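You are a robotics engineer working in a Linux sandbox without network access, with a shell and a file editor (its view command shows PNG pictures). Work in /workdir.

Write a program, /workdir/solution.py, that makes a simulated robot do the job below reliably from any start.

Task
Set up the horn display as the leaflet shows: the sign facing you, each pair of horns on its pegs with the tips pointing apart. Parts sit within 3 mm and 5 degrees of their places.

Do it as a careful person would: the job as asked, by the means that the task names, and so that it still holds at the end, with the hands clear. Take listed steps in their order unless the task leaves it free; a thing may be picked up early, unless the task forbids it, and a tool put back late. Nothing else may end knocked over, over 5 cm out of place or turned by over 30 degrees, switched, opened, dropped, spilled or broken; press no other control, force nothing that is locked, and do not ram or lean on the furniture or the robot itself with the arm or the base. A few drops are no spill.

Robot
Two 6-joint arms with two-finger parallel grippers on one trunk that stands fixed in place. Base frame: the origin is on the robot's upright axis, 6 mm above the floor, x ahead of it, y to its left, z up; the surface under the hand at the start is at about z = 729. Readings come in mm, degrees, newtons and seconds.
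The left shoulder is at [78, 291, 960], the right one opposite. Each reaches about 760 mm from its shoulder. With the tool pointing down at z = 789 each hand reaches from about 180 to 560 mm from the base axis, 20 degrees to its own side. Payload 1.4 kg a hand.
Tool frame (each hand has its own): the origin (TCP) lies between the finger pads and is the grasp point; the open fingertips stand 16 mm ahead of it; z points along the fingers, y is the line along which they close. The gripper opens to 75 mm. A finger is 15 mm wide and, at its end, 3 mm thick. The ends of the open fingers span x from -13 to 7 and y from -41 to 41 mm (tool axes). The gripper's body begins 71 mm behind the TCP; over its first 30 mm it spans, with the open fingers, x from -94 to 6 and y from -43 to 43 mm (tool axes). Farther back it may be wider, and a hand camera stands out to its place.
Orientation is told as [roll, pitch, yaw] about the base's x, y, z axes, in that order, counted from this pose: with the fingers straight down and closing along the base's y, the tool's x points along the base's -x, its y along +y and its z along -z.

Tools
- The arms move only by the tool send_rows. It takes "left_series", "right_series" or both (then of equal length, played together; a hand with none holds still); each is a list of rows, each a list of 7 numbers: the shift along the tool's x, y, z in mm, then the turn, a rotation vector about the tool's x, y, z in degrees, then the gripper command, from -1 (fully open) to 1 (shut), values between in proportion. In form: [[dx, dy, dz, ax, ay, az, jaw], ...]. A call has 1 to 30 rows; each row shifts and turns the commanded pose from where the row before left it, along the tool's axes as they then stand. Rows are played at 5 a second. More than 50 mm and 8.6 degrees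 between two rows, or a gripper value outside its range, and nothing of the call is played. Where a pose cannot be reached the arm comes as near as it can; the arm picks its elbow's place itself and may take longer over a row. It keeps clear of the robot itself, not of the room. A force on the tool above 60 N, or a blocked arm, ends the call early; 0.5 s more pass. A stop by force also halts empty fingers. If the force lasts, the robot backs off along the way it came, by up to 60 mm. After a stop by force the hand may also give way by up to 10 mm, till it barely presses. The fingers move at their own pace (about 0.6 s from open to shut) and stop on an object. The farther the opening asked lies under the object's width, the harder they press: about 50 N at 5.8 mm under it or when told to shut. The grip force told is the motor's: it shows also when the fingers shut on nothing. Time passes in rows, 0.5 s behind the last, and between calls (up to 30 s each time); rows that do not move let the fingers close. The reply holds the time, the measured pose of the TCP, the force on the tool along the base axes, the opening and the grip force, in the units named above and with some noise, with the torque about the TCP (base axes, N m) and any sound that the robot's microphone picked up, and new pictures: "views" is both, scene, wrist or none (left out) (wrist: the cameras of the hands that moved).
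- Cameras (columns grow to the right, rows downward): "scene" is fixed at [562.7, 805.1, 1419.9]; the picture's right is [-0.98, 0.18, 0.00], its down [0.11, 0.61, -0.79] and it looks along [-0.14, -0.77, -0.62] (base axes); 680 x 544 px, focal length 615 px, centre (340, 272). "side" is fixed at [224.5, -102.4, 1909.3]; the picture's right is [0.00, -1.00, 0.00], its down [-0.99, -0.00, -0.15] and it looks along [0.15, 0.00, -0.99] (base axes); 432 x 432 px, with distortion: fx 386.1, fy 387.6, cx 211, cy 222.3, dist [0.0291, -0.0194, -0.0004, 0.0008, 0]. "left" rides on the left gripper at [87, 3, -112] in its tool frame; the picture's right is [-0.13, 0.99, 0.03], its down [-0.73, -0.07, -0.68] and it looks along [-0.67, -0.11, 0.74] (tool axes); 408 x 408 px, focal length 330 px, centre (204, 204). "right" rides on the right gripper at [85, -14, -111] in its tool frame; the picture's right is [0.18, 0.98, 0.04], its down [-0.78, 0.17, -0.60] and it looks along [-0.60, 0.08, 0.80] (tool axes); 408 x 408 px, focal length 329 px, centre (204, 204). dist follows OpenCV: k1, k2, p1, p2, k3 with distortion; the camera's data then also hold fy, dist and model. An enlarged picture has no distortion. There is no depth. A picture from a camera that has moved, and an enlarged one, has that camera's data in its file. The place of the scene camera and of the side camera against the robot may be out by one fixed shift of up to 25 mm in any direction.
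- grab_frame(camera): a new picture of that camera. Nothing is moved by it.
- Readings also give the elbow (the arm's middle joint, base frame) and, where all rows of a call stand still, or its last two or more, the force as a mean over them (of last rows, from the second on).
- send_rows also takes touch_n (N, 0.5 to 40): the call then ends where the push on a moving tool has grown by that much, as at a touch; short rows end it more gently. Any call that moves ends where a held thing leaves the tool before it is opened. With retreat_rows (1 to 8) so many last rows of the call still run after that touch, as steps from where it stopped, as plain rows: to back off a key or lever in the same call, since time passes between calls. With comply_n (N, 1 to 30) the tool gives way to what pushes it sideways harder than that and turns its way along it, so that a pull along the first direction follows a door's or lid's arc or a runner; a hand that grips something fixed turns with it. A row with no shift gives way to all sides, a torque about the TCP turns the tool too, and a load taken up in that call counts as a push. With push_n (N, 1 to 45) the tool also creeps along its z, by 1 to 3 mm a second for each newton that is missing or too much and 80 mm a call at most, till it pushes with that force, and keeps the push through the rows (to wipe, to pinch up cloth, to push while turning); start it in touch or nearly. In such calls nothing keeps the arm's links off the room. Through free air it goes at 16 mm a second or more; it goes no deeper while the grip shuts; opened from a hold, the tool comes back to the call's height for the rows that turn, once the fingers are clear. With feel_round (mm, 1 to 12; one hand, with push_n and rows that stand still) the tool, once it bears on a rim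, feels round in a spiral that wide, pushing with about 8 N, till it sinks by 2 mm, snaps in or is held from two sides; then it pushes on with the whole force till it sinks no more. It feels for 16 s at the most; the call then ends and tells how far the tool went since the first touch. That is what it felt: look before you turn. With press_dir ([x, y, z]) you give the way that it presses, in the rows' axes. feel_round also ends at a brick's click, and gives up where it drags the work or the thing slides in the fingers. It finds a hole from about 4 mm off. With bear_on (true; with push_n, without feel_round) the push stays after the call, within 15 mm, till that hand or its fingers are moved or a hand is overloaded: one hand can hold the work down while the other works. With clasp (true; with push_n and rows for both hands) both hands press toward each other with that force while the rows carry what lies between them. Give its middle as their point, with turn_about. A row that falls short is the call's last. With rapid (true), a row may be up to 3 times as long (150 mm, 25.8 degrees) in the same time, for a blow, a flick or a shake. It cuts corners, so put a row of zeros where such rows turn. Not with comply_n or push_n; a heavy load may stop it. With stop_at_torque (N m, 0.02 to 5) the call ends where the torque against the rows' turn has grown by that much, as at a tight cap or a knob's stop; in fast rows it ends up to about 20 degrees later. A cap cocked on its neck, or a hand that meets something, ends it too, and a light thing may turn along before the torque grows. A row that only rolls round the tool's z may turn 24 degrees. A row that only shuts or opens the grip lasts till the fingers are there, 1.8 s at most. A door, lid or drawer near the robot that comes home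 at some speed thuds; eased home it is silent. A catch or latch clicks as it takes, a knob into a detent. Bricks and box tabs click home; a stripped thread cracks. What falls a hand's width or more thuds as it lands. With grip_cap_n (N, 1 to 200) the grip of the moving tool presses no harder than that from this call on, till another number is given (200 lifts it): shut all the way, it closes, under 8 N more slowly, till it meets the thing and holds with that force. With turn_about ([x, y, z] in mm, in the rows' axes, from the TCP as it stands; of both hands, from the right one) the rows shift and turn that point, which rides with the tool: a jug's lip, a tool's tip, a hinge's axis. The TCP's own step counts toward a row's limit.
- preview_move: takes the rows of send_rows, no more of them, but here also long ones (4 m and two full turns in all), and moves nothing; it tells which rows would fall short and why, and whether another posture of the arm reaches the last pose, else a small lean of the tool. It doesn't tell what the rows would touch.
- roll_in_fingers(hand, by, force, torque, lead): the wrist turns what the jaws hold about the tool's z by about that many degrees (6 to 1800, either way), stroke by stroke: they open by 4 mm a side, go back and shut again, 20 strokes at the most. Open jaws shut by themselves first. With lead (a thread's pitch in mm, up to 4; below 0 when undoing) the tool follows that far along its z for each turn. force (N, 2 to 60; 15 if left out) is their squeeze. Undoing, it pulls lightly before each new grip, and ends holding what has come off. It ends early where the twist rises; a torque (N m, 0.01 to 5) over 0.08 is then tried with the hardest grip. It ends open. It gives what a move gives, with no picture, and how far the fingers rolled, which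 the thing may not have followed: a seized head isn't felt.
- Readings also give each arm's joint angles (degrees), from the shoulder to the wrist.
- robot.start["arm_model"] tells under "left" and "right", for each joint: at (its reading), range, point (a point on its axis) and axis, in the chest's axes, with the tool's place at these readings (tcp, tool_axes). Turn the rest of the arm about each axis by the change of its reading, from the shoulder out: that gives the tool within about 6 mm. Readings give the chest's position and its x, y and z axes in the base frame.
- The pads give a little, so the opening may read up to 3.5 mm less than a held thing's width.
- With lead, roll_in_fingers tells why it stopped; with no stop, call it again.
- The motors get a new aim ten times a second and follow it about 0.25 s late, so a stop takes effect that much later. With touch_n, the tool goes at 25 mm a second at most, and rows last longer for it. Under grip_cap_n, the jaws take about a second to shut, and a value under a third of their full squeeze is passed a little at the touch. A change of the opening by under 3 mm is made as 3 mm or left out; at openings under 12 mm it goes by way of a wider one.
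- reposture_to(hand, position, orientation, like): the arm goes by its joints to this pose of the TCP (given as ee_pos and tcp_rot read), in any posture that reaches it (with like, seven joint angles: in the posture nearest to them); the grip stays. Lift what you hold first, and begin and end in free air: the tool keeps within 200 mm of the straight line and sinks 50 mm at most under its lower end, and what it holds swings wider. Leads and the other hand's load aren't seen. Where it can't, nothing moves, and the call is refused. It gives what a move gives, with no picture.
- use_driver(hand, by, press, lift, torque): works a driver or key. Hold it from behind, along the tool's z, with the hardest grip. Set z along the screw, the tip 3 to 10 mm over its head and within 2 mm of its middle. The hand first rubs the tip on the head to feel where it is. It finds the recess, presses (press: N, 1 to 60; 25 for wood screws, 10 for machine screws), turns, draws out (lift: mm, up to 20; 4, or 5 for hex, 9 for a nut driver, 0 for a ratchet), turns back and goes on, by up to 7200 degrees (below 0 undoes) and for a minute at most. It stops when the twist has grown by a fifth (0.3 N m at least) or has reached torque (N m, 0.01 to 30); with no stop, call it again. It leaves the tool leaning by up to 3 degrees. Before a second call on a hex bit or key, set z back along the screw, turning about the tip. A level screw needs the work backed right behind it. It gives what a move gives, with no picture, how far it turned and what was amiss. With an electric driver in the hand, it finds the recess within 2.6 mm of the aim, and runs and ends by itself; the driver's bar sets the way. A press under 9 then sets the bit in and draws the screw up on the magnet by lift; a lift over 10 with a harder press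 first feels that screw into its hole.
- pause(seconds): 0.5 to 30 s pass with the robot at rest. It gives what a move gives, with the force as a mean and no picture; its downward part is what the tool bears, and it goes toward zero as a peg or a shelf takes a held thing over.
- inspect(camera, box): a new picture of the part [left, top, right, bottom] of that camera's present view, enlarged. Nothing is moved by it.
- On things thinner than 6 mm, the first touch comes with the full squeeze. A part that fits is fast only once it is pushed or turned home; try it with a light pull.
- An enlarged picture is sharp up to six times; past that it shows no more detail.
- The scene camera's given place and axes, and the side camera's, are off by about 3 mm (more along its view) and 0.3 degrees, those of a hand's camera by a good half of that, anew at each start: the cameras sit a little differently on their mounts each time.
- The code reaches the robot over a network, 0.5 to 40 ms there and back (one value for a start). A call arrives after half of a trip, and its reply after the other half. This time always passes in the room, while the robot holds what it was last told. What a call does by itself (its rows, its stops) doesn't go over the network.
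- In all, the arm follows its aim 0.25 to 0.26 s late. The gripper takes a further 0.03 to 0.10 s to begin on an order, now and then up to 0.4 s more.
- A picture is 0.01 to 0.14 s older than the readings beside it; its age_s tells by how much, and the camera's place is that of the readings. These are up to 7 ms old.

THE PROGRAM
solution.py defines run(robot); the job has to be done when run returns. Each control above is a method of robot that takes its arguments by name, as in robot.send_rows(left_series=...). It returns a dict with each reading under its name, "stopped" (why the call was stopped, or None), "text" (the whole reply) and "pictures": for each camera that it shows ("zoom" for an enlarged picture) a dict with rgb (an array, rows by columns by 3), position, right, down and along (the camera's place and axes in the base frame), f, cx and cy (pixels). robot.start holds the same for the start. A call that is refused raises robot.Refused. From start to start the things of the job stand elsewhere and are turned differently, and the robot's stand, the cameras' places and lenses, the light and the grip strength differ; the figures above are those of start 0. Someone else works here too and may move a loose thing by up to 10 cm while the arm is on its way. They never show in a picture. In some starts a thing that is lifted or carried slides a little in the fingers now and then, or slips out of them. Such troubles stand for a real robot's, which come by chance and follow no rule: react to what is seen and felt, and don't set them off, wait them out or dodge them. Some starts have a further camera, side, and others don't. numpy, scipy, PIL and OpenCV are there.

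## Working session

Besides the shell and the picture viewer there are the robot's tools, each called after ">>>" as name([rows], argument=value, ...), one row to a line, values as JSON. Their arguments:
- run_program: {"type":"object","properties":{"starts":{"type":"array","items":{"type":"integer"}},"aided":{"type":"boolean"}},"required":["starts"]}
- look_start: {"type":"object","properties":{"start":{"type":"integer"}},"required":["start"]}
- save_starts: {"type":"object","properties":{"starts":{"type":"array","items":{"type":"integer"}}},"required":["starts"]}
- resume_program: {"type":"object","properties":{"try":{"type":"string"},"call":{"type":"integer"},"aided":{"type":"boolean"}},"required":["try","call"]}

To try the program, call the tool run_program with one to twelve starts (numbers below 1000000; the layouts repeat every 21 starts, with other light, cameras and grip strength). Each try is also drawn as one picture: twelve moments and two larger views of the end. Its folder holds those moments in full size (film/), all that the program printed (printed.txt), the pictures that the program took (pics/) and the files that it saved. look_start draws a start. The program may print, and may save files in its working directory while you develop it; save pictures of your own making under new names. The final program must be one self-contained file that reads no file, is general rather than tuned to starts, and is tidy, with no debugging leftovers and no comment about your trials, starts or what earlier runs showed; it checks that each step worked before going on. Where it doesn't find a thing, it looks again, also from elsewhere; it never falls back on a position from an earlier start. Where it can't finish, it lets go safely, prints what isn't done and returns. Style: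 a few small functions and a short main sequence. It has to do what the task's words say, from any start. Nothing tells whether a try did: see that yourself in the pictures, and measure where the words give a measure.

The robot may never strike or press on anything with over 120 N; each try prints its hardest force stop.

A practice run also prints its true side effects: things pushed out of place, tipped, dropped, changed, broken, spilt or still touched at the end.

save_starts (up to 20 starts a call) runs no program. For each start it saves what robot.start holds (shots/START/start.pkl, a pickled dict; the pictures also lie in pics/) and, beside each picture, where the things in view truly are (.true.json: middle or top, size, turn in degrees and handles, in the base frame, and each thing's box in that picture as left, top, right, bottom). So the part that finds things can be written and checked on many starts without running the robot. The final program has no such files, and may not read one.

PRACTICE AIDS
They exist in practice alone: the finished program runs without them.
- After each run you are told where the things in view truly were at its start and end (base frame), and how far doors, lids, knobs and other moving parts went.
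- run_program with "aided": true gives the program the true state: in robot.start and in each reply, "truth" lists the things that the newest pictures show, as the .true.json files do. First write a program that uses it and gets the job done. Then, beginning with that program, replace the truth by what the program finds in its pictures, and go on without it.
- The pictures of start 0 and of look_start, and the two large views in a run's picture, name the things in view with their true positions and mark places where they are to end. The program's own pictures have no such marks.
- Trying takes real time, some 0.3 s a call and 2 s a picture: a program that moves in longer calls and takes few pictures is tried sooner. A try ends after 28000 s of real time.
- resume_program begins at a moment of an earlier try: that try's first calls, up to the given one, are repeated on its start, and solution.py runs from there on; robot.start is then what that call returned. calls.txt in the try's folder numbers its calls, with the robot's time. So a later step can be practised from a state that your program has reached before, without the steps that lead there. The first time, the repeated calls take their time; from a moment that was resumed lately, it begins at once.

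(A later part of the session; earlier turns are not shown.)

```bash
cd /workdir && for d in runs/024_start*; do echo == $d; ls $d | head -20 | tr '\n' ' '; echo; done | head -6; cat lg.sh; cat exp11.py; cat devwrap.py
```

```text
== runs/024_start28
calls.txt dbg end.pkl film film.png log.txt pics printed.txt rec.pkl solution.py state117.pkl state172.pkl state271.pkl state361.pkl state433.pkl state725.pkl 
== runs/024_start35
calls.txt dbg end.pkl film film.png log.txt pics printed.txt rec.pkl solution.py state1106.pkl state132.pkl state266.pkl state347.pkl state435.pkl state700.pkl 
== runs/024_start42
calls.txt dbg end.pkl film film.png log.txt pics printed.txt rec.pkl solution.py state126.pkl state217.pkl state322.pkl state396.pkl state455.pkl state867.pkl 
# lg.sh RUN FROM TO [exclude-regex]
awk -v a=$2 -v b=$3 '{n=substr($1,2)+0} n>=a&&n<=b' runs/$1/log.txt | grep -v -E "${4:-NOTHING}" | sed -E 's/\.0\b//g; s/\. /  /g; s/\.\]/]/g; s/, /,/g; s/\[ +/[/g; s/ +/ /g; s/\b0\././g' | cut -c1-150
_survey,_fill,_Cell=survey,fill,Cell
DEV={}
def Cell(robot):
    global cell
    if robot.start.get('time_s',1)>0.5:
        globals()['Cell']=_Cell;cell,d=load_state(robot,open('/workdir/resume.txt').read().split()[0]);DEV['colours']=d['colours'];REC.n=d['n'] if type(REC).__name__!='Replay' else 0
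    else: cell=_Cell(robot)
    return cell
def survey(cell):
    if 'colours' not in DEV: DEV['colours']=_survey(cell)
    return DEV['colours']
def fill(cell,P):
    if occupant(cell,P): return
    cell.robot.pause(seconds=0.5);dump_state(cell,'state%d.pkl'%REC.n,colours=DEV['colours']);log('#####',P.name,REC.last['time_s'])
    DEV['k']=DEV.get('k',0)+1
    if DEV['k']>COUNT or _os.path.exists('/workdir/STOP') and type(REC).__name__!='Replay': raise Trouble('dev stop')
    _fill(cell,P)
def main(robot):
    _run(robot)
    if 'colours' in DEV and robot.truth: judge(robot,DEV['colours'])
COUNT=5

# ---- development wrapper: records every call so that the try can be replayed offline
import pickle as _pk, time as _tm, traceback as _tb, os as _os
cv2.setNumThreads(1)
np.set_printoptions(precision=1,suppress=True,linewidth=200)
_lf=None
def log(*a):
    global _lf
    if _lf is None: _lf=open('log.txt','w')
    print('[%d]'%REC.n,*[round(float(x),2) if isinstance(x,(float,np.floating)) else x for x in a],file=_lf,flush=True)
class Rec:
    def __init__(s,robot):
        s.robot=robot;s.start=robot.start;s.Refused=robot.Refused;s.n=0;s.f=open('rec.pkl','wb');_pk.dump(robot.start,s.f);s.last=robot.start;s.truth=robot.start.get('truth')
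    def __getattr__(s,name):
        def call(**k):
            try: r=getattr(s.robot,name)(**k)
            except s.Refused as e:
                _pk.dump((name,k,str(e)),s.f);s.f.flush();log('REFUSED',e);raise
            s.n+=1
            d=dict(r);d['pictures']={c:{**p,'rgb':cv2.imencode('.png',p['rgb'],[16,1])[1]} for c,p in r.get('pictures',{}).items()}
            _pk.dump((name,k,d),s.f);s.f.flush()
            if 'time_s' in r: s.last=r
            if r.get('truth'): s.truth=r['truth']
            return r
        return call
def run(robot):
    global REC
    REC=robot if type(robot).__name__=='Replay' else Rec(robot);t=_tm.time()
    try: main(REC)
    except Exception:
        if type(robot).__name__=='Replay': raise
        log(_tb.format_exc());print(_tb.format_exc()[-400:])
    import resource
    print('calls',REC.n,'real %.0f cpu %.0f MB %.0f'%(_tm.time()-t,_tm.process_time(),resource.getrusage(0).ru_maxrss/1e3))

def dump_state(cell,name,**extra):
    import sys,types
    def fr(f): return dict(T=f.T,kind=f.kind,colour=f.colour,parent=f.parent is not None,blocks=f.shape.blocks,edges=f.shape.edges)
    _pk.dump(dict(n=REC.n,scale=cell.scale,things=[fr(t) for t in cell.things],fixtures=[fr(t) for t in cell.fixtures],unknown=[fr(t) for t in cell.unknown],mounted=[cell.things.index(t) for t in cell.mounted],
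       cameras=cell.cameras,bare=cell.bare_spots,arms=[(a.flaws,a.mount,a.told_mount) for a in cell.arms],pics={k:{**p,'rgb':p['rgb']*0} for k,p in cell.robot.start['pictures'].items()},**extra),open(name,'wb'))
def load_state(robot,path):
    d=_pk.load(open(path,'rb'));robot.start=dict(robot.start,pictures=d['pics'])
    if 'left_ee_pos' not in robot.start: robot.start=dict(robot.pause(seconds=0.5),pictures=d['pics'])
    cell=Cell(robot);cell.scale=d['scale'];cell.cameras=d['cameras'];cell.bare_spots=d['bare']
    def fr(f):
        t=Frame(f['T'],cell.shape(f['kind']) if f['kind'] in('base',*KIT) else Shape(f['blocks'],f['edges']),cell.base if f['parent'] else None,f['kind']);t.colour=f['colour'];return t
    cell.things=[fr(f) for f in d['things']];cell.base=cell.things[0];cell.fixtures=[fr(f) for f in d['fixtures']];cell.mat=cell.fixtures[-1];cell.unknown=[fr(f) for f in d['unknown']];cell.mounted=[cell.things[i] for i in d['mounted']]
    for a,(a.flaws,a.mount,a.told_mount) in zip(cell.arms,d['arms']): a.sense(a.sensed);a.rest_toward(cell.base.middle)
    return cell,d
def ft(a): return 'F%s g%.1f/%.0f lag%s'%(REC.last[a.hand+'_ft_force'],a.opening,REC.last[a.hand+'_grasp_force'],(a.sensed[:3,3]-a.aim[:3,3]))
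def _draw(v,things,scene):
    im=np.ascontiguousarray((255*(v.rgb[...,::-1]/255)**.7).astype('u1'))
    for t in things:
        W=t.world;P=apply(W,t.shape.outline(apply(inv(W),v.eye))[:,:3]);P=P[v.sees(P,scene if t in scene else [t,*scene],t)]
        for u in v.project(P): cv2.circle(im,tuple(np.round(u*16).astype(int)),18,(255,255,0) if t is things[0] else (0,255,0),-1,cv2.LINE_AA,4)
    return cv2.resize(im,(im.shape[1]*408//im.shape[0],408),interpolation=cv2.INTER_AREA)
def show(views,things,cell):
    if not views: return
    ims=[_draw(v,things,cell.things) for v in views];ims=[np.pad(i,((0,0),(0,max(0,408-i.shape[1])),(0,0)))[:,(max(i.shape[1],408)-408)//2:][:,:408] for i in ims]
    k=3 if len(ims)!=4 else 4;ims+=[ims[0]*0]*(-len(ims)%k if len(ims)>k else 0)
    d='/workdir/tmp/dbg' if type(REC).__name__=='Replay' else 'dbg';_os.makedirs(d,exist_ok=True)
    cv2.imwrite(d+'/%04d.jpg'%REC.n,np.vstack([np.hstack(ims[i:i+k]) for i in range(0,len(ims),k)]))
def judge(robot,colours):
    """aided runs only: true errors of the mounted parts"""
    T={}
    for c in robot.start['pictures']:
        for t in robot.grab_frame(camera=c).get('truth') or []: T[t['name'],tuple(t['centre'])]=t
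    T=list(T.values());sd=sorted([t for t in T if 'side' in t['name']],key=lambda t:-t['centre'][1])
    if len(sd)<2: return
    _pk.dump(T,open('end.pkl','wb'))
    a,b=(np.array(t['centre']) for t in sd);s=norm(a-b)/2/SLOT_Y;h=np.degrees(np.arctan2(*(a-b)[1::-1]))-90
    B=pose((a+b)/2,rot(Z*h))@pose(-s*np.array([SLOT_X,0,64.8]));o=[]
    class C: base=Frame(B);scale=s
    for P in places(C,colours):
        P=P._replace(poses=B@P.poses);c=apply(P.poses[0],s*np.array({'side':Z*64.8,'shelf':Z*0.9,'sign':Z*36,'horn':[3.9,0,32.6]}[P.kind]))
        L=[t for t in T if P.kind in t['name'] and P.colour in t['name']]
        if not L: o.append('?');continue
        t=min(L,key=lambda t:norm(t['centre']-c));y=wrap(t['yaw']+90-heading(P.poses[0]));y=wrap(2*y)/2 if P.kind=='shelf' else y
        o.append('%.0f/%.0f'%(norm(t['centre']-c),y)+('t%d'%t['tilt'])*(t['tilt']>0))
    print('TRUE',*o)
```

```bash
cd /workdir && cat src/act.py
```

```text
# ---------------------------------------------------------------- handling the parts
# How high over its seat a part stays if it misses its joints.
RIM = {"side": TENON_DEPTH, "shelf": TAB_HEIGHT, "sign": POST_TOP - NOTCH_Z + SIGN_CUT, "horn": 11.1}
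PRELOAD, ENTERED = 4.5, 2.4
SQUEEZE = {"side": 35, "shelf": 35, "sign": 50, "horn": 20}


def ease(arm, T, pace=3.0, give=6.0, stride=9.0):
    """Go straight to a pose nearby; tells whether the way was free, and takes the push off if it was not."""
    start, lag = arm.tool.T, arm.lag
    way = T[:3, 3] - start[:3, 3]
    stops = between(start, T, np.linspace(0, 1, int(norm(way) / stride) + 2))
    for here, there in zip(stops, stops[1:]):
        arm.slide(arm.tool.T @ inv(here) @ there, pace)
        push = arm.lag - lag
        log('   ease', there[:3, 3] - start[:3, 3], 'push', push, REC.last[arm.hand + '_ft_force'])
        if -push @ unit(way) > give or norm(push) > give + 5:
            arm.slide(pose(0.8 * push) @ arm.tool.T, 3)
            return False
    return True


def settle(arm, T, points=np.zeros((1, 3)), within=0.6):
    """Nudge the tool toward a pose, till some points that ride on it stand over their goals."""
    lag = arm.lag
    for attempt in range(20):
        miss = norm((apply(arm.tool.T, points) - apply(T, points)) * [1, 1, 0.4]).max()
        if max(miss, norm(offset(arm.tool.T, T)[3:]) / 1.5) < within + 0.03 * attempt:
            break
        if norm(arm.lag - lag) > 7:
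            arm.slide(pose(arm.lag - lag) @ arm.tool.T, 3)
            raise Trouble(f"something is in the way of the {arm.hand} hand")
        arm.slide(between(arm.tool.T, T, 0.7), 3)
    log('  settle', attempt, miss, ft(arm))


def within_reach(cell, arm, poses):
    """The poses up to the first for which the arm lacks reach or room."""
    postures, room = arm.reach(poses)
    gaps = arm.gaps(postures, arm.balls(postures, arm.opening), cell.fixtures + cell.other(arm).parts()).min(1)
    fine = (room > min(room[0], 1)) & (gaps > min(gaps[0], 0) - 4)
    return poses[:1 + np.append(fine[1:], False).argmin()]


def reachable(cell, arm, T):
    """The last pose on the straight way to T for which the arm has reach and room."""
    return within_reach(cell, arm, between(arm.tool.T, T, np.linspace(0, 1, 11)))[-1]


def reach_for(cell, arm, thing, grip):
    """Bring the open hand to a thing that stands, lies or is held by the other hand, watching it on the way."""
    sigma = loose(1, 0.7) if thing.kind != "horn" else np.r_[1, 1, 0.5, 0.1, 0.1, 1.5] if upright(thing) else loose(1.5, 4)
    opened = grip.pose @ grip.aside
    arm.set_jaw(grip.width + SPARE[thing.kind], grip_cap_n=SQUEEZE[thing.kind])
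    advance(cell, arm, thing.world @ opened @ pose(-STAND_OFF * Z))
    for back in (22, 0):
        gauge(cell, arm, thing, sigma)
        if not ease(arm, thing.world @ opened @ pose(-back * Z), 6, stride=15):
            raise Trouble(f"something is in the way to the {thing.kind}")
    settle(arm, thing.world @ opened, within=0.9)


def take(cell, arm, thing, grip):
    reach_for(cell, arm, thing, grip)
    arm.send(np.tile(offset(grip.aside, np.eye(4)) / 3, (3, 1)), grip.width + 1)
    arm.set_jaw(0)
    log('grip', arm.opening, grip.width, offset(thing.world @ grip.pose, arm.tool.T), ft(arm))
    if not grip.width - 4 < arm.opening < grip.width + 5:
        raise Trouble(f"the fingers missed the {thing.kind}")
    thing.attach(arm.tool)
    thing.T = pose(-(thing.T @ grip.pose)[1, 3] * Y) @ thing.T
    arm.held, arm.held_width = thing, arm.opening


def pick(cell, arm, thing, grip):
    take(cell, arm, thing, grip)
    if not ease(arm, reachable(cell, arm, pose(HOVER[thing.kind][2] * Z) @ arm.tool.T), 4, stride=14):
        let_go(cell, arm, SPARE[thing.kind])
        raise Trouble(f"the {thing.kind} is stuck")
    gauge(cell, arm, thing, SLIP)


def carry(cell, arm, T):
    """Take the held thing to a pose, and see shortly before it whether the thing has slid in the fingers."""
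    thing, seat = arm.held, arm.held.T
    advance(cell, arm, T @ inv(seat), 4)
    rest(cell, cell.other(arm), arm.reach(T @ inv(seat))[0])
    gauge(cell, arm, thing, SLIP)
    if abs(offset(inv(seat), inv(thing.T))).max() > 5:
        raise Trouble(f"the {thing.kind} has slid in the fingers")
    travel(cell, arm, arm.reach(T @ inv(thing.T))[0])


def let_go(cell, arm, spare):
    """Open the hand by so many mm if it is shut, and draw it back as far as the arm's joints allow."""
    thing, arm.held = arm.held, None
    if thing and thing.parent is arm.tool:
        thing.attach(None)
    if arm.jaw == 0:
        arm.set_jaw(arm.opening + spare)
    arm.slide(reachable(cell, arm, arm.tool.T @ pose(-STAND_OFF * Z)), 8)
    arm.locate(arm.modelled)


def misses(cell, thing, target):
    """How far the thing's two joints are from their seats."""
    return joints(cell, thing.kind, thing.world) - joints(cell, thing.kind, target)


def plunge(cell, arm, height):
    """Lower the held thing onto a rim that lies so far below it, and press lightly."""
    drops, drift = np.linspace(0, height + PRELOAD, 11)[1:], arm.drift(joints(cell, arm.held.kind, arm.held.world).mean(0))
    arm.trace(pose(-np.outer(drops, Z) - np.outer(np.maximum(drops - height, 0), 0.6 * drift)) @ arm.tool.T)


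def rub(cell, arm, left, hanging, push):
    """Draw the joints that are hanging on their rim slowly across their seats, in a wavy line."""
    ends, t = joints(cell, arm.held.kind, arm.held.world), np.linspace(0, 1, 31)[1:, None]
    middle, spread, miss = ends.mean(0), ends[1] - ends[0], left[hanging].mean(0) * [1, 1, 0]
    way = -unit(miss)
    shift, swivel = 2 * way - miss, 0 * Z
    if norm(spread) > 100:
        sweeps = (2 * way - left) * hanging[:, None] * [1, 1, 0]
        shift, swivel = sweeps.mean(0), np.degrees(np.cross(spread, sweeps[1] - sweeps[0])) * Z / (spread @ spread)
    shifts = t * (shift + push - PRELOAD * (arm.drift(middle) + Z))
    shifts += 2.2 * np.minimum(8 * t * (1 - t), 1) * np.sin(10 * np.pi * t) * np.cross(Z, way)
    arm.trace(pose(middle + shifts, rot(t * swivel)) @ pose(-middle) @ arm.tool.T)


def rub_in(cell, arm, target, rim):
    """Lower the held thing, and rub it on the rim of its joints as long as it stays there."""
    lag = arm.lag
    plunge(cell, arm, misses(cell, arm.held, target)[:, 2].mean() - rim)
    for _ in range(3):
        left = misses(cell, arm.held, target)
        log('   rub?', left.ravel(), 'push', arm.lag - lag, REC.last[arm.hand + '_ft_force'])
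        if left[:, 2].max() < rim - ENTERED:
            break
        rub(cell, arm, left, left[:, 2] >= max(rim - ENTERED, left[:, 2].max() - 1.5), arm.lag - lag)


def tip_in(cell, arm, target, rim):
    """Set the leaning sign's lower edge into the notches' mouths, draw it against their near walls, and tip it up."""
    edge, ahead = arm.held.world[:3, 3], cell.base.T[:3, 0]
    press, mouth = -2.5 * (arm.drift(edge) + Z), target[:3, 3] + rim * Z - edge
    leans = np.linspace(SIGN_ENTRY, 7, 16)
    depths = (NOTCH_WIDTH - SIGN_THICK) / np.sin(np.radians(leans))
    set_in, drawn = (mouth[2] - 1) * Z, mouth - depths[0] * Z + press - 3.5 * ahead
    tipping = mouth + press - np.outer(depths, Z) - np.outer(np.interp(leans, (15, SIGN_ENTRY), (0.5, 3.5)), ahead)
    shifts = np.vstack([np.linspace(0, set_in, 6)[1:], np.linspace(set_in, drawn, 10)[1:], tipping])
    turns = rot(np.outer(np.pad(SIGN_ENTRY - leans, (len(shifts) - len(leans), 0)), cell.base.T[:3, 1]))
    arm.trace(within_reach(cell, arm, pose(edge + shifts, turns) @ pose(-edge) @ arm.tool.T))


def insert(cell, arm, target):
    """Lower the held thing into the mouth of its joints, measuring anew each time it stays on their rim."""
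    thing, rim = arm.held, RIM[arm.held.kind] * cell.scale
    for attempt in range(7):
        ease(arm, pose((rim + 4) * Z) @ target @ inv(thing.T))
        gauge(cell, arm, thing, SLIP / 2, target)
        if thing.kind == "sign":
            work_in, lead = tip_in, 2.2 * cell.base.T[:3, 0] + 2 * Z
        else:
            work_in, lead = rub_in, -0.7 * arm.drift(thing.world[:3, 3]) + np.r_[cell.random.normal(0, 0.7, 2), 0] * (attempt > 1)
        settle(arm, pose((rim + 2) * Z + lead) @ target @ inv(thing.T), joints(cell, thing.kind, thing.T), 1.0 if thing.kind == "sign" else 0.6)
        lag = arm.lag
        work_in(cell, arm, target, rim)
        gauge(cell, arm, thing, SLIP / 2, target)
        left, push = misses(cell, thing, target), arm.lag - lag
        log('  PLUNGED', attempt, left.ravel(), 'rim', rim, 'push', push, 'drift', arm.drift(thing.world[:3, 3])[:2], ft(arm))
        if left[:, 2].max() < rim - ENTERED and norm(left[:, :2]).max() < 6:
            return arm.slide(pose(push * [1, 1, 0]) @ arm.tool.T, 3)
        arm.slide(pose(push + (rim + 2 - left[:, 2].min()) * Z) @ arm.tool.T, 3)
    raise Trouble(f"the {thing.kind} did not go into its joints")


def confirm(cell, thing, place, expected):
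    """See how a thing sits that has been left at its place, and count it as mounted if it is home."""
    thing.T = expected
    share, = audit(cell, [thing])
    log('  AUDIT', share, offset(place, thing.T))
    if share < CREDIBLE:
        raise Trouble(f"the {thing.kind} is not in its place")
    if sits(thing, place):
        thing.T = place
        cell.mounted.append(thing)


def release(cell, arm, place, expected):
    thing, tool = arm.held, arm.tool.T
    let_go(cell, arm, SPARE[thing.kind])
    confirm(cell, thing, place, expected)
    cell.last_grips = {thing: [grip_list([inv(thing.T) @ tool], [arm.held_width], [-2])]} if thing.kind == "horn" else {}


def stand_up(cell, arm, place):
    """Loosen the grip on the sign, which leans in the notches' mouths, and right it with the nearer finger."""
    arm.set_jaw(arm.held_width + 4)
    side, opening = -np.sign(arm.tool.T[:3, 1] @ place[:3, 0]), arm.held_width + SPARE["sign"]
    tip = inv(place) @ arm.tool.T @ pose((0, side * arm.opening / 2, 16), rot(12 * side * X))
    tip[0, 3] = -SIGN_THICK / 2 - 1
    arm.slide(reachable(cell, arm, place @ tip @ pose((0, -side * opening / 2, -16))), 3, jaw=opening)


def mount(cell, arm, place, tilt):
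    """Put the held thing in its place, as far home as the arm can follow it.

    The sign goes in off to one side, so that the notches guide its lower edge and not its cuts.
    """
    thing, seat = arm.held, place
    if thing.kind == "sign":
        side = min((1, -1), key=lambda side: norm(apply(place, side * SLOT_Y * Y) - list(SHOULDER.values())).min())
        seat, tilt = place @ pose((0, 7 * side, SIGN_CUT * cell.scale)), turn(-SIGN_ENTRY * Y)
    target = pose((place - seat)[2, 3] * Z) @ seat @ tilt
    carry(cell, arm, pose(cell.base.T[:3, :3] @ HOVER[thing.kind]) @ target)
    gauge(cell, arm, thing, SLIP, target)
    insert(cell, arm, target)
    if thing.kind in LEANS:
        pivot = MOUTH[thing.kind] * Z
        righted = thing.world @ pose(pivot, rot(-offset(place, thing.world)[4] * Y)) @ pose(-pivot)
        ease(arm, reachable(cell, arm, righted @ inv(thing.T)), 2)
    log('  righted', offset(place, thing.world), ft(arm))
    if thing.kind == "sign" and offset(place, thing.world)[4] < -2:
        stand_up(cell, arm, place)
    else:
        ease(arm, reachable(cell, arm, pose(-(misses(cell, thing, seat)[:, 2].max() + 1) * Z) @ arm.tool.T), 2, 3, 7)
    release(cell, arm, place, seat)


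def nudge(cell, arm, sign, grip, place):
    """Push the sign along the notches, and a little downward, till its cuts drop over the posts."""
    reach_for(cell, arm, sign, grip)
    beside, aside = arm.tool.T, offset(place, sign.T)[1]
    inward = -np.sign(grip.pose[1, 3])
    length = clearance(carried(beside, arm.opened(arm.opening)), [sign]) - inward * aside + 3.5
    log('  nudge', aside, length, ft(arm))
    arm.slide(reachable(cell, arm, pose(length * (inward * place[:3, 1] - 0.5 * Z)) @ beside), 1.2)
    log('  nudged', offset(place, arm.tool.T)[:3] - offset(place, beside)[:3], ft(arm))
    arm.slide(beside, 4)
    let_go(cell, arm, 0)
    confirm(cell, sign, place, place)


def turn_on_peg(cell, arm, horn, grip, place):
    angle = wrap(heading(place) - heading(horn.T))
    take(cell, arm, horn, grip)
    arm.slide(horn.world @ turn(angle * Z) @ inv(horn.T), 3)
    release(cell, arm, place, place)


def hand_over(cell, giver, target, grip):
    thing, taker = giver.held, cell.other(giver)
    carry(cell, giver, target)
    take(cell, taker, thing, grip)
    let_go(cell, giver, SPARE[thing.kind])
    gauge(cell, taker, thing, SLIP)


def set_down(cell, arm, spot, tilt):
    """Set the held thing on the bench, and let go when it bears on it."""
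    thing, target = arm.held, spot @ tilt
    hover = pose(HOVER[thing.kind][2] * Z) @ target
    if arm.doubts < 2:
        carry(cell, arm, hover)
    else:
        travel(cell, arm, arm.reach(hover @ inv(thing.T))[0])
    ease(arm, pose(5 * Z) @ target @ inv(thing.T), 4)
    ease(arm, pose(-12 * Z) @ arm.tool.T, 2, 2.2, 2)
    log('  down', offset(target, thing.world))
    let_go(cell, arm, 2 * SPARE[thing.kind])
    thing.T = spot


def carry_out(cell, thing, move):
    log('==', move.how, move.cost, move.arm.hand, thing.kind, thing.colour, move.grip.pose[:3, 3], 10 * move.grip.pose[:3, 2], rotvec(move.grip.tilt))
    if move.how == "mount" and thing.kind == "horn" and not thing.parent and sits(thing, move.target, 25):
        return turn_on_peg(cell, move.arm, thing, move.grip, move.target)
    if move.how == "nudge":
        return nudge(cell, move.arm, thing, move.grip, move.target)
    if not move.arm.held:
        pick(cell, move.arm, thing, move.grip)
    if move.how == "mount":
        mount(cell, move.arm, move.target, move.grip.tilt)
    elif move.how == "hand over":
        hand_over(cell, move.arm, move.target, move.next_grip)
    else:
        set_down(cell, move.arm, move.target, move.grip.tilt)
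        look_for(cell, thing, 20)
```

```bash
cd /workdir && cat src/main.py src/watch.py
```

```text
# ---------------------------------------------------------------- the job
Place = collections.namedtuple("Place", "name kind colour poses")


def places(cell, colours):
    """Where the parts belong on the base, in the leaflet's order."""
    def at(x, y, z, *headings):
        return pose(np.array([x, y, z]) * cell.scale, rot(np.outer(headings, Z)))

    levels = (0, STEP_Z[0] + SHELF_THICK, STEP_Z[1] + SHELF_THICK)
    found = [Place(f"{name} side", "side", "", at(SLOT_X, y, 0, 0)) for name, y in (("left", SLOT_Y), ("right", -SLOT_Y))]
    found += [Place(f"{name} shelf", "shelf", "", at(ROW_X[row], 0, levels[row], 0, 180)) for name, row in (("lower", 1), ("upper", 2))]
    found += [Place("sign", "sign", "", at(SLOT_X + NOTCH_X, 0, NOTCH_Z - SIGN_CUT, 0))]
    for row, peg in itertools.product((2, 1, 0), (0, 3, 1, 2)):
        colour = colours[2 * row + peg // 2]
        found.append(Place(f"{('left', 'right')[peg % 2]} {colour} horn", "horn", colour,
                           at(ROW_X[row], PEG_Y[peg], levels[row], (90, -90)[peg % 2])))
    return found


def occupant(cell, place):
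    return next((thing for thing in cell.mounted if thing.kind == place.kind and sits(thing, cell.base.T @ place.poses)), None)


def recover(cell, thing):
    """After a failed step: free the hands, and find out where the base and the thing are now."""
    for arm in cell.arms:
        cell.mishaps.append(arm.tool.T)
        with contextlib.suppress(Trouble):
            arm.set_jaw(arm.jaw)
        with contextlib.suppress(Trouble):
            if arm.held and arm.opening > 3:
                follow_taper(arm)
                ease(arm, reachable(cell, arm, pose(15 * Z) @ arm.tool.T))
            elif arm.jaw == 0 or clearance(carried(arm.tool.T, np.zeros((1, 4))), [thing]) < 20:
                let_go(cell, arm, SPARE[thing.kind])
    follow_base(cell)
    if thing in cell.things and not thing.parent and (thing.kind == "horn" or audit(cell, [thing])[0] < SURE):
        look_for(cell, thing, 110)


def choose(cell, place):
    """The part for a place, and the next move with it."""
    for look in range(2):
        things = [arm.held for arm in cell.arms if arm.held] or [
            thing for thing in cell.things if (thing.kind, thing.colour) == (place.kind, place.colour) and thing not in cell.mounted]
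        goal = cell.base.T @ place.poses
        things = [thing for thing in things if norm(thing.world[:3, 3] - goal[0, :3, 3]) < 20] or things
        if things:
            return min(((thing, plan(cell, thing, goal)) for thing in things), key=lambda pair: pair[1].cost)
        if not look:
            find_again(cell, place.kind)
    return None, NO_MOVE


def fill(cell, place):
    """Bring a fitting part to its place, move by move, and recover from those that fail."""
    for _ in range(12):
        if occupant(cell, place):
            return
        with contextlib.suppress(Trouble):
            thing, move = choose(cell, place)
            if not thing:
                break
            try:
                if move.arm:
                    carry_out(cell, thing, move)
                else: log('NO MOVE')
            except Trouble as trouble:
                log('TROUBLE', trouble)
                print(f"At the {place.name}: {trouble}.")
                recover(cell, thing)
    put_away(cell)


def put_away(cell):
    """Set down on the bench whatever a hand still holds."""
    for arm in cell.arms * 3:
        if arm.held:
            thing, grips = arm.held, grip_list([inv(arm.held.T)], [arm.opening], [0])
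            stances = [poses for poses, _ in stances_of(thing.kind, thing.shape)]
            stances.append(resting(thing.shape, thing.world[None, :3, :3]))
            move = cheapest(dearer(plan_set_down(cell, thing, arm, grips, arm, grips, poses), 9 * rank)
                            for rank, poses in enumerate(stances))
            with contextlib.suppress(Trouble):
                if move.arm:
                    carry_out(cell, thing, move)


def check_horns(cell, wanted):
    """Measure the mounted horns once more; those that are out of place count as loose again."""
    for side in (1, -1):
        filled = [(occupant(cell, place), place) for place in wanted
                  if place.kind == "horn" and side * place.poses[0, 1, 3] > 0 and occupant(cell, place)]
        for (horn, place), share in zip(filled, audit(cell, [horn for horn, _ in filled]) if filled else []):
            log('CHECK', place.name, share, offset(cell.base.T @ place.poses[0], horn.T))
            if share < 0.48 or not sits(horn, cell.base.T @ place.poses, 3.3):
                cell.mounted.remove(horn)
            else:
                horn.T = cell.base.T @ place.poses[0]


def assemble(cell, wanted):
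    """Fill the places in their order, then check the horns and mend what is amiss."""
    for _ in range(3):
        for place in wanted:
            fill(cell, place)
            if place.kind != "horn" and not occupant(cell, place):
                break
        check_horns(cell, wanted)
        if all(occupant(cell, place) for place in wanted):
            return


def run(robot):
    cell, wanted = Cell(robot), []
    try:
        wanted = places(cell, survey(cell))
        assemble(cell, wanted)
    except (Trouble, robot.Refused) as trouble:
        print(f"Giving up: {trouble}.")
    put_away(cell)
    rest_both(cell)
    rest_both(cell)
    missing = [place.name for place in wanted if not occupant(cell, place)] if wanted else ["the whole display"]
    print(f"Not done: {', '.join(missing)}." if missing else "The display is set up.")


# ---------------------------------------------------------------- watching a part
# Half the way between a part's two joints, and the room round each that is worth enlarging.
JOINTS = {"side": (33 * X, box((-20, 20), (-20, 20), (-4, 50))), "horn": (0 * X, box((-24, 24), (-24, 24), (-6, 66))),
          "shelf": (SLOT_Y * Y, box((-30, 30), (-30, 30), (-10, 42))), "sign": (SLOT_Y * Y, box((-30, 30), (-30, 30), (-20, 48)))}
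SLIP, FAR_SLIP = np.array([1.5, 0.7, 1.5, 1.5, 3, 1.5]), np.array([12, 0.7, 12, 1.5, 14, 1.5])
CREDIBLE = 0.53  # the least share of a thing's edges that close pictures show where it truly is


def joints(cell, kind, T):
    return apply(T, (np.outer((-1, 1), JOINTS[kind][0]) + MOUTH[kind] * Z) * cell.scale)


def shoot(cell, sources, thing, *targets):
    """For each camera, enlarged views of those joints of the thing, and of their targets, that it has before it."""
    spread, around = JOINTS[thing.kind]
    zones = np.hstack([joints(cell, thing.kind, T)[:, None] + around @ T[:3, :3].T for T in (thing.world, *targets)])
    zones, shots = zones if norm(spread) > 50 else [np.vstack(zones)], []
    for source in sources:
        views = [cell.view(source, zone) for zone in zones if cell.blank_view(source).sees(zone, []).mean() > 0.3]
        shots.append((source, views + ([cell.view(source)] if source is sources[0] and len(views) < len(zones) else [])))
    return [(source, views) for source, views in shots if views]


def restore(poses):
    for frame, T in poses.items():
        frame.T = T


def measure(cell, shots, thing, sigma, boards=(), supports=()):
    """Fit each shot's camera, then the thing, within sigma if that will do; returns the shares of edges met.

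    The boards serve as landmarks, and the supports among them have the last word.
    """
    holder, free, views = thing.parent, {}, [view for _, own in shots for view in own]
    scene = cell.things + [Frame(pose(-2 * Z), cell.mat.shape, cell.mat)]
    seat = Frame(np.eye(4), parent=holder) if holder else Frame(thing.T)
    thing.attach(seat)
    for source, own in shots:
        pivot, holds = Frame(pose(thing.middle)), source in cell.arms and source.held is thing
        if holds:
            holder.attach(pivot)
        for view in own:
            view.camera.attach(holder if holds else pivot)
        free[pivot] = loose(0.7, 0.1) if source in cell.cameras else loose(1, 0.2)
    start = best = {frame: frame.T for frame in (*free, seat)}
    trials = []
    for wider in [sigma, np.maximum(sigma, loose(4, 3)), loose(8, 10)] + [FAR_SLIP] * 7 * bool(holder):
        restore(start)
        if len(trials) > 3:
            seat.T = best[seat] @ step(cell.random.normal(0, 0.6 * wider))
        for pivot, (_, own) in zip(free, shots):
            fit(own, boards if trials else [thing, *boards], {pivot: 3 * free[pivot]}, scene, 40)
        fit(views, [thing], {seat: wider}, scene, 80 if trials else 24, bool(trials))
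        marks = fit(views, [thing, *boards], {**free, seat: np.minimum(wider / 3, 2)}, scene, 8 if trials else 1)
        merit = marks.prod(1).sum() / (marks[:, 1].sum() + 10) + marks[0].prod() / (marks[0, 1] + 10) - 0.05 * bool(trials)
        trials.append((merit, marks[0, 0], {frame: frame.T for frame in start}))
        _, share, best = max(trials, key=lambda trial: trial[0])
        if share > (0.67 if len(trials) > 1 else 1 if boards else 0.74):
            break
    restore(best)
    marks = fit(views, [thing, *supports], {**free, seat: sigma / 3}, scene, 1)
    log('meas', thing.kind, [round(float(t[0]), 2) for t in trials], marks.round(2).tolist(), 'seat', offset(start[seat], seat.T), 'piv', *[p.T[:3, 3] - start[p][:3, 3] for p in list(free)[:1]]); show(views, [thing, *boards], cell)
    thing.attach(holder)
    return marks.prod(1) / (marks[:, 1] + 10)


def follow_taper(arm):
    """Where the jaws have closed further on a horn, it has slid out of them as far as its taper tells."""
    if arm.held and arm.held.kind == "horn" and arm.opening < arm.held_width - 1.5:
        rings = arm.held.shape.rings
        before, now = (rings[abs(2 * rings[:, 3] - width).argmin(), :3] for width in (arm.held_width, arm.opening))
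        arm.held.T, arm.held_width = arm.held.T @ pose(before - now), arm.opening
        log('TAPER', before - now)


def gauge(cell, arm, thing, sigma, target=None):
    """Measure how a thing stands against the hand and, near its target, against the parts already mounted."""
    sources, boards, supports = [arm, cell.other(arm), *cell.cameras], [], []
    if arm.held and arm.opening < 3:
        raise Trouble(f"the {thing.kind} has slipped out of the fingers")
    follow_taper(arm)
    if target is None:
        shots = shoot(cell, sources[:1] if thing.kind == "horn" else sources, thing)
    else:
        shots = shoot(cell, sources, thing, target)
        boards, supports = landmarks(cell, thing, target)
    shares = measure(cell, shots, thing, sigma, boards, supports)
    for source, views in shots:
        if source is arm or source is cell.other(arm) and source.held:
            source.locate(views[-1].camera.world @ inv(source.mount))
    if target is not None: log('  off', offset(target, thing.world))
    arm.doubts = arm.doubts + 1 if shares[0] < CREDIBLE else 0
    if arm.doubts:
        raise Trouble(f"the {thing.kind} is not where it should be")
    if supports and shares[1:].max() < 0.38:
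        raise Trouble(f"the place for the {thing.kind} is not where it should be")


def landmarks(cell, thing, target):
    """The boards already mounted, and those of them on which the thing is to rest."""
    boards = [other for other in cell.mounted if other is not thing and other.kind != "horn"]
    return boards, [board for board in boards if clearance(carried(target, thing.shape.balls), [board]) < 1]


def audit(cell, things):
    """Measure things that should sit in their places; returns the shares of their edges met."""
    shots, sigma = [], loose(0.6, 0.5)
    if things[0].kind == "horn":
        points = np.vstack([apply(thing.T, thing.shape.rings[8:, :3]) for thing in things])
        behind = unit(Z - 0.6 * np.mean([thing.T[:3, 0] for thing in things], 0))
        shots = [(None, [view]) for view in close_views(cell, points, 170 + 15 * len(things), 2 + len(things) // 3, behind, 80)]
        sigma = np.r_[0.6, 0.6, 0.3, 0.03, 0.03, 6]
    else:
        rest_both(cell)
    shares = []
    for thing in things:
        sources = list(cell.cameras) + ([] if len(shots) > 1 else cell.arms)
        shares.append(measure(cell, shots + shoot(cell, sources, thing), thing, sigma, *landmarks(cell, thing, thing.T))[0])
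    return shares


def sits(thing, poses, degrees=2.5):
    """Whether the thing is in one of the poses, turned about its upright by so many degrees at most."""
    errors = offset(poses, thing.world)
    return bool(((norm(errors[..., :3]) < 2.2) & (norm(errors[..., 3:] / (3.5, 3.5, degrees)) < 1)).any())
```

```bash
cd /workdir && for s in 42 52 55 35 43 48; do echo == $s; awk '/##### sign/{p=1} p' runs/024_start$s/log.txt | grep -E "nudge|AUDIT|righted|PLUNGED|TROUBLE" | sed -E 's/\.0\b//g; s/\. /  /g; s/\[ +/[/g; s/ +/ /g' | cut -c1-130 | head -22; done
```

```text
== 42
[503] PLUNGED 0 [0.7 -1.2 30.3 0.4 -1.2 31.2] rim 33.55 push [5.8 0.6 5.9] drift [0.4 0.3] F[-2.5, -0.7, 2.9] g5.4/50 lag[3.5 1.6 
[515] PLUNGED 1 [-5.6 3.9 34.2 -4.5 3.7 34.5] rim 33.55 push [3.1 0.9 4.7] drift [0.4 0.3] F[-2.1, -0.6, -0.2] g5.4/50 lag[0.9 1.1
[526] PLUNGED 2 [-1.5 -0.8 34.2 0.6 -1.1 31.2] rim 33.55 push [4.6 -0.1 6.6] drift [0.5 0.3] F[1.2, 0.4, 5.4] g5.4/50 lag[2 0.1 0.
[538] PLUNGED 3 [1.3 1 30.4 0.9 1 30.6] rim 33.55 push [5.8 0.2 5.7] drift [0.4 0.3] F[0.5, 0.2, 0.8] g5.4/50 lag[3.8 -0.3 0.2]
[540] righted [1.2 -5.1 30.1 0.3 -13.5 0.1] F[0.5, 0.3, 2.9] g5.4/50 lag[1.8 0.3 1.1]
[550] AUDIT 0.83 [0.9 -5.5 9.6 0.1 -0.5 0.1]
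[550] == nudge 0.9 right sign [-7.7 -162.2 28.9] [9.7 0.7 -2.5] [0 0 0.]
[569] nudge -5.55 16.05 F[1.7, -0.8, 0] g24/0 lag[0.8 1.6 -1.7]
[570] nudged [-0.2 15.6 -7.5] F[-0.9, -0.9, 0.8] g23.7/0 lag[0.7 1.2 -1.1]
[579] AUDIT 0.84 [0.9 -5.4 9.6 0.1 -0.6 0.1]
[579] == nudge 0.9 right sign [-7.7 -162.2 28.9] [9.7 0.7 -2.5] [0 0 0.]
[597] nudge -5.52 17.14 F[-1.8, -0.6, 0.5] g24/0 lag[-0.2 2.1 -1.3]
[598] nudged [-0.5 16.6 -8.8] F[0.3, -0.3, -0.5] g24/0 lag[-0.7 1.5 -1.6]
[607] AUDIT 0.84 [0.9 -5.4 9.6 0.1 -0.6 0.1]
[607] == nudge 0.9 right sign [-7.7 -162.2 28.9] [9.7 0.7 -2.5] [0 0 0.]
[625] nudge -5.45 16.07 F[-1.7, -0.5, -0.1] g24/0 lag[-0.1 3.7 -0.2]
[626] nudged [-0.5 14.4 -10.4] F[-0.9, 0.1, 0.1] g24/0 lag[-0.8 2.1 -2.5]
[635] AUDIT 0.84 [0.9 -5.3 9.6 0.1 -0.6 0.1]
[635] == nudge 0.9 right sign [-7.7 -162.2 28.9] [9.7 0.7 -2.5] [0 0 0.]
[654] nudge -5.38 16.15 F[0.1, -0.3, 1.2] g24/0 lag[-0.4 4.2 -1.3]
[655] nudged [0.3 14.2 -8.9] F[0.5, -0.8, 0] g24/0 lag[-0.5 2.2 -2 ]
[664] AUDIT 0.84 [0.9 -5.3 9.6 0.1 -0.6 0.1]
== 52
[615] PLUNGED 0 [0.8 -2.9 29.7 1 -2.9 28.1] rim 33.15 push [1.5 -0.7 3.3] drift [-0.1 -0.3] F[-1.7, -1.2, -1.1] g5.2/56 lag[3.6 0.
[617] righted [1.5 2.6 27.2 -0.3 -3.2 0.2] F[-1.5, 0, -2.2] g5.2/56 lag[3.1 0.2 -2.4]
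[626] AUDIT 0.8 [0.6 2.9 9.6 0.1 -0.2 0.1]
[626] == nudge 0.87 left sign [-7.7 160.4 28.9] [9.7 -0.7 -2.5] [0 0 0.]
[644] nudge 2.89 14.51 F[1.4, -1.2, -0.9] g23.4/0 lag[0.7 -0.7 -0.9]
[645] nudged [-0.9 -13.2 -8.3] F[-0.5, 0.4, 0.4] g23.4/0 lag[-0.4 0.4 -1.9]
[653] AUDIT 0.8 [0.5 2.7 9.7 0.2 -0.2 0.1]
[653] == nudge 0.87 left sign [-7.7 160.4 28.9] [9.7 -0.7 -2.5] [0 0 0.]
[670] nudge 2.69 13.38 F[-1.8, 1.1, 0.9] g23.9/0 lag[0.8 -0.7 -1.7]
[671] nudged [-1.3 -12.6 -7 ] F[-0.9, 0.1, 0.6] g23.9/0 lag[-0.5 -0.1 -2.1]
[679] AUDIT 0.81 [0.3 2 9.7 0.2 -0.3 0.2]
[679] == nudge 0.87 left sign [-7.7 160.4 28.9] [9.7 -0.7 -2.5] [0 0 0.]
[696] nudge 1.96 12.88 F[-0.8, 0.7, 0.6] g23.4/0 lag[0.4 -1 -2.2]
[697] nudged [-1.7 -12 -6.7] F[-0.2, 0.1, 1.1] g23.4/0 lag[-1.4 -0.4 -2.5]
[705] AUDIT 0.81 [0.3 2 9.7 0.2 -0.3 0.2]
[705] == nudge 0.87 left sign [-7.7 160.4 28.9] [9.7 -0.7 -2.5] [0 0 0.]
[724] nudge 1.93 12.49 F[-2, -0.5, 0.9] g23.9/0 lag[-2 -1.6 -2.6]
[725] nudged [0.6 -11.9 -5.6] F[-0.5, 0, 0.6] g23.9/0 lag[-1.6 -0.8 -1.9]
[733] AUDIT 0.8 [0.3 1.8 9.7 0.2 -0.3 0.2]
[733] == nudge 0.87 left sign [-7.7 160.4 28.9] [9.7 -0.7 -2.5] [0 0 0.]
[751] nudge 1.73 12.35 F[-0.9, -0.6, -0.7] g23.7/0 lag[-1.1 -2.1 -3.1]
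[752] nudged [0.4 -11.5 -6.5] F[-0.3, 0.7, 0.4] g23.7/0 lag[-0.7 -1.2 -3.4]
== 55
[585] PLUNGED 0 [0.4 0.9 26.7 0.4 0.9 27 ] rim 31.19 push [2.9 0.3 3.8] drift [0.4 0.5] F[-1.9, -0.6, 2.4] g4.9/58 lag[-1.7 -1.4 2
[587] righted [3.1 -6.1 23.9 -0 -0.7 0 ] F[-2.6, 0.6, -2] g4.9/58 lag[-1.7 -1.9 -0.7]
[601] AUDIT 0.79 [-0.2 -7.7 9.2 0.1 0 -0.1]
[601] == nudge 1 right sign [-5.7 -152.6 44.4] [7.1 1.8 -6.8] [0 0 0.]
[624] nudge -7.78 19.86 F[0.9, 0.4, -0.5] g24.1/0 lag[-2.4 -1.9 -0.1]
[625] nudged [-1.1 19.6 -10.1] F[0.9, -0.3, -0.2] g24.1/0 lag[-3.5 -2.2 -0.4]
[635] AUDIT 0.8 [-0.1 -3.8 9.2 0.1 -0.1 -0 ]
[635] == nudge 1.01 right sign [-5.7 -152.6 44.4] [7.1 1.8 -6.8] [0 0 0.]
[658] nudge -3.85 16.74 F[1.3, -0.3, -0.3] g24.1/0 lag[-3.2 -1.2 -0.5]
[659] nudged [-1.1 16.5 -8.4] F[-0.8, 0, -0.5] g24.1/0 lag[-4.3 -1.3 -0.5]
[669] AUDIT 0.79 [-0 -3.8 9.1 0.1 -0.1 -0 ]
[669] == nudge 1.01 right sign [-5.7 -152.6 44.4] [7.1 1.8 -6.8] [0 0 0.]
[692] nudge -3.85 16.76 F[-0.3, 0.7, -0.1] g23.4/0 lag[-3.2 -1.5 -1.9]
[693] nudged [-0.9 15.9 -6.4] F[-0.5, -0.7, 0] g23.4/0 lag[-4.1 -2.3 0.1]
[703] AUDIT 0.79 [0 -3.8 9.1 0.1 -0 0 ]
[703] == nudge 1 right sign [-5.7 -152.6 44.4] [7.1 1.8 -6.8] [0 0 0.]
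[727] nudge -3.81 16.68 F[0.5, -0.7, -0.3] g23.4/0 lag[-2.6 -1.5 1.3]
[728] nudged [0.3 15.3 -8.8] F[0.8, -0.9, 0.9] g23.4/0 lag[-2.3 -2.9 0.8]
[738] AUDIT 0.79 [-0 -3.7 9.1 0.1 -0 0 ]
[738] == nudge 1 right sign [-5.7 -152.6 44.4] [7.1 1.8 -6.8] [0 0 0.]
[760] nudge -3.77 16.01 F[-0.8, 0.2, -0.1] g23.8/0 lag[-3.1 -3.2 1.3]
[761] nudged [1 15.2 -10.1] F[-0.7, 0.6, 0.7] g23.8/0 lag[-2.3 -4 -0.6]
== 35
[804] PLUNGED 0 [0.3 1.1 28.1 0.6 1.1 28 ] rim 33.36 push [0.7 0.7 3.6] drift [0 -0.2] F[-1.5, 0.2, -0.6] g5.4/55 lag[2 1.4 -0.5]
[807] righted [2.6 8.3 25.2 0.2 0.1 0.3] F[-0.6, 0.4, -0.6] g5.4/55 lag[3.1 0.9 -3.1]
[818] AUDIT 0.73 [-0.3 8.8 9.7 0.1 0.1 -0.1]
[818] == nudge 0.9 left sign [-7.7 161.3 28.9] [9.7 -0.7 -2.5] [0 0 0.]
[836] nudge 8.79 19.43 F[-1, -0.9, 0.2] g24.6/0 lag[-0.5 0.3 -1.1]
[837] nudged [0.2 -19.4 -9.4] F[-0.5, 0.8, -0.3] g24.3/0 lag[-0.2 0.3 -0.8]
[845] AUDIT 0.75 [-0 7.3 9.6 0.1 0 -0.2]
[845] == nudge 0.9 left sign [-7.7 161.3 28.9] [9.7 -0.7 -2.5] [0 0 0.]
[865] nudge 7.27 18.11 F[-0.1, -0.3, -0.2] g24/0 lag[-0.1 0.8 -1.9]
[866] nudged [-1.5 -17.3 -6.1] F[-0.1, 0.5, 0.2] g24/0 lag[-1.5 1.6 1 ]
[874] AUDIT 0.76 [0 6.9 9.6 0 0 -0.2]
[874] == nudge 0.9 left sign [-7.7 161.3 28.9] [9.7 -0.7 -2.5] [0 0 0.]
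[894] nudge 6.84 17.47 F[0.5, -0.9, -0.2] g24/0 lag[0.4 0.7 -1.3]
[895] nudged [-2.5 -16 -7 ] F[-1.4, 0.7, 0.3] g24/0 lag[-2.1 2.1 0.3]
[903] AUDIT 0.77 [0 6.5 9.5 0 0 -0.2]
[903] == nudge 0.9 left sign [-7.7 161.3 28.9] [9.7 -0.7 -2.5] [0 0 0.]
[923] nudge 6.49 17.49 F[-0.8, -0.3, 0.5] g24/0 lag[-0.3 0.3 0.3]
[924] nudged [-0.4 -15.4 -9.4] F[-1.6, 1.1, 0.1] g24/0 lag[-0.7 2.4 -0.4]
[932] AUDIT 0.75 [-0.1 5.7 9.6 0 0 -0.2]
[932] == nudge 0.9 left sign [-7.7 161.3 28.9] [9.7 -0.7 -2.5] [0 0 0.]
[951] nudge 5.72 16.65 F[-0.4, -0.8, -0.4] g24/0 lag[-2.4 0.5 0.2]
[952] nudged [-0.1 -15.2 -9.2] F[-0.5, 0.1, -0.3] g24/0 lag[-2.5 2 -0.7]
== 43
[668] PLUNGED 0 [3.6 -2.9 31.8 0.9 -2.8 28.1] rim 31.06 push [2.7 -0.8 10.5] drift [0.5 -0.1] F[-2.7, 0, 3] g4.7/60 lag[2.3 -1.3 9
[686] PLUNGED 1 [3.3 -1.7 31.6 0.7 -1.6 28.6] rim 31.06 push [0.7 -0.9 9.1] drift [0.5 -0.1] F[-2.2, 1, 3.1] g4.7/60 lag[0.8 -2.9 
[704] PLUNGED 2 [2.7 -0.5 31.7 0.9 -0.4 27.3] rim 31.06 push [1.3 -0.5 8.7] drift [0.5 -0.1] F[-2.9, 0, 2.7] g4.7/61 lag[1.3 -3.5 
[723] PLUNGED 3 [3.2 -2.3 33.6 0.9 -2.2 28.5] rim 31.06 push [3.1 -1.1 9.8] drift [0.4 -0.1] F[0.7, 0.3, 3.7] g4.7/60 lag[2.6 -3 9
[740] PLUNGED 4 [1.3 -0.5 33.8 0.8 -0.6 28 ] rim 31.06 push [1.7 -0.7 9.6] drift [0.5 -0.1] F[-2.4, 0, 3.3] g4.7/60 lag[1.8 -3.5 1
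[758] PLUNGED 5 [1.5 -1.6 31.7 0.9 -1.6 29.4] rim 31.06 push [0 -1.1 9 ] drift [0.4 -0.1] F[-3, 0, 3.1] g4.7/60 lag[1.7 -4.3 9.2]
[777] PLUNGED 6 [4 -0.5 32.7 1 -0.3 29.5] rim 31.06 push [2 -1.7 10.1] drift [0.4 -0.1] F[-1.1, 0.1, 2.8] g4.7/60 lag[2.6 -5.1 9.9
[778] TROUBLE the sign did not go into its joints
[820] PLUNGED 0 [6 -0.5 32.4 4.8 -0.4 31.5] rim 31.06 push [2.7 -0.7 12.7] drift [0.4 -0.1] F[-2.4, -0.4, 5.3] g4.7/60 lag[2.7 -5.
[839] PLUNGED 1 [3 -0.5 34 1 -0.4 31 ] rim 31.06 push [0.9 -1.1 11.6] drift [0.4 -0.1] F[-3.1, 0.8, 5.4] g4.7/59 lag[2.1 -6.2 12.7
[859] PLUNGED 2 [1.4 -3.5 33.9 0.4 -3.5 30 ] rim 31.06 push [1.1 -2.1 9.7] drift [0.4 -0.1] F[-2.2, 1, 3.2] g4.7/60 lag[1.3 -6.5 9
[880] PLUNGED 3 [4.3 -0.9 32.2 3.3 -0.9 31 ] rim 31.06 push [2.2 -1.4 10.2] drift [0.4 -0.1] F[-5, 0.7, 3.9] g4.7/60 lag[2.1 -6.6 
[896] PLUNGED 4 [1.6 -1.1 32 1.8 -1.1 31 ] rim 31.06 push [0.9 -1.1 10.1] drift [0.4 -0.1] F[-2.9, 0.5, 3.1] g4.7/60 lag[1 -7.3 10
[915] PLUNGED 5 [2.6 -2.5 33.1 2.3 -2.5 30.7] rim 31.06 push [1.3 -0.7 10.3] drift [0.4 -0.1] F[-1.5, 0.7, 3.6] g4.7/60 lag[1.3 -8
[936] PLUNGED 6 [0.8 -1.8 31.7 0.9 -1.9 28.8] rim 31.06 push [1.3 -0.8 9.7] drift [0.4 -0.1] F[0.4, 0.9, 3.4] g4.7/60 lag[0.1 -9.7
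[937] TROUBLE the sign did not go into its joints
[1013] PLUNGED 0 [1.3 0.4 29.1 0.2 0.3 35.6] rim 31.06 push [-0.9 1.8 8.6] drift [0.2 0.3] F[-3.5, 0, 2.7] g4.7/60 lag[0.3 1.1 9.7
[1028] PLUNGED 1 [1.7 2.5 29.8 -0.6 2.6 33.6] rim 31.06 push [1 2.1 6.7] drift [0.2 0.3] F[-3, -0.4, 2.4] g4.7/60 lag[1.4 0.9 6.7]
[1045] PLUNGED 2 [1.2 0.4 25.6 0.8 0.4 25.9] rim 31.06 push [0.8 -0.2 2.5] drift [0.2 0.3] F[-2.1, 0.4, -1.6] g4.7/60 lag[1 -0.9 3
[1047] righted [3 -6.2 26.8 0.4 -7.7 -0 ] F[1.6, 0.2, 3.6] g4.7/60 lag[1.4 -0.8 4.6]
[1057] AUDIT 0.82 [0.3 -6.1 9.6 -0.3 -0.5 -0.2]
[1057] == nudge 0.82 right sign [-6.9 -151.5 30.8] [8.7 1.3 -4.8] [0 0 0.]
== 48
[578] PLUNGED 0 [0.3 0.4 27.7 0.6 0.4 27.6] rim 32.76 push [0.4 -0.1 2.6] drift [0.2 0.3] F[-2.3, 1.5, -0.1] g5.1/60 lag[-1.8 -0.2
[580] righted [2.4 -5.8 28.5 0 -6.7 0.2] F[1.6, -0.2, 0.5] g5.1/60 lag[-0.1 0.2 -1.8]
[589] AUDIT 0.85 [0.6 -6.9 9.6 0.1 -0.5 0.1]
[589] == nudge 0.92 right sign [-7.7 -158.6 28.9] [9.7 0.7 -2.5] [0 0 0.]
[607] nudge -7.06 17.72 F[-1.7, 0.7, 0.3] g23.8/0 lag[-2.1 0.2 -1.5]
[608] nudged [0.1 17.1 -8.8] F[-0.6, 0.5, 0.7] g23.8/0 lag[-2 -0.5 -1.4]
[616] AUDIT 0.88 [0.5 -2.4 9.7 0.1 -0.5 0.1]
[616] == nudge 0.92 right sign [-7.7 -158.6 28.9] [9.7 0.7 -2.5] [0 0 0.]
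[635] nudge -2.5 13.13 F[-1, -0.3, -0.3] g24/0 lag[-1.4 0.4 -0.2]
[636] nudged [-0.1 12.5 -7.5] F[-0.6, -0.8, 2] g24/0 lag[-1.5 -0.2 -1.1]
[644] AUDIT 0.86 [0.5 -1.2 9.6 0.1 -0.5 0.1]
[644] == nudge 0.92 right sign [-7.7 -158.6 28.9] [9.7 0.7 -2.5] [0 0 0.]
[664] nudge -1.35 12.62 F[-0.4, -0.1, 0.5] g23.8/0 lag[-0.7 0.2 -0.6]
[665] nudged [-0.5 11.4 -6.5] F[-0.2, 0.1, 0.7] g23.8/0 lag[-1.3 -1 -0.7]
[673] AUDIT 0.83 [0.6 -0.9 9.6 0.1 -0.5 0.1]
[673] == nudge 0.92 right sign [-7.7 -158.6 28.9] [9.7 0.7 -2.5] [0 0 0.]
[692] nudge -1.06 11.62 F[-1.4, 0.6, 1] g24/0 lag[-1 0.2 -0.5]
[693] nudged [0.7 10.2 -5.7] F[0.2, 0.3, -0.3] g24/0 lag[-0.6 -1.4 -0.3]
[701] AUDIT 0.85 [0.7 0.7 -0.4 0.1 -0.5 0.1]
```

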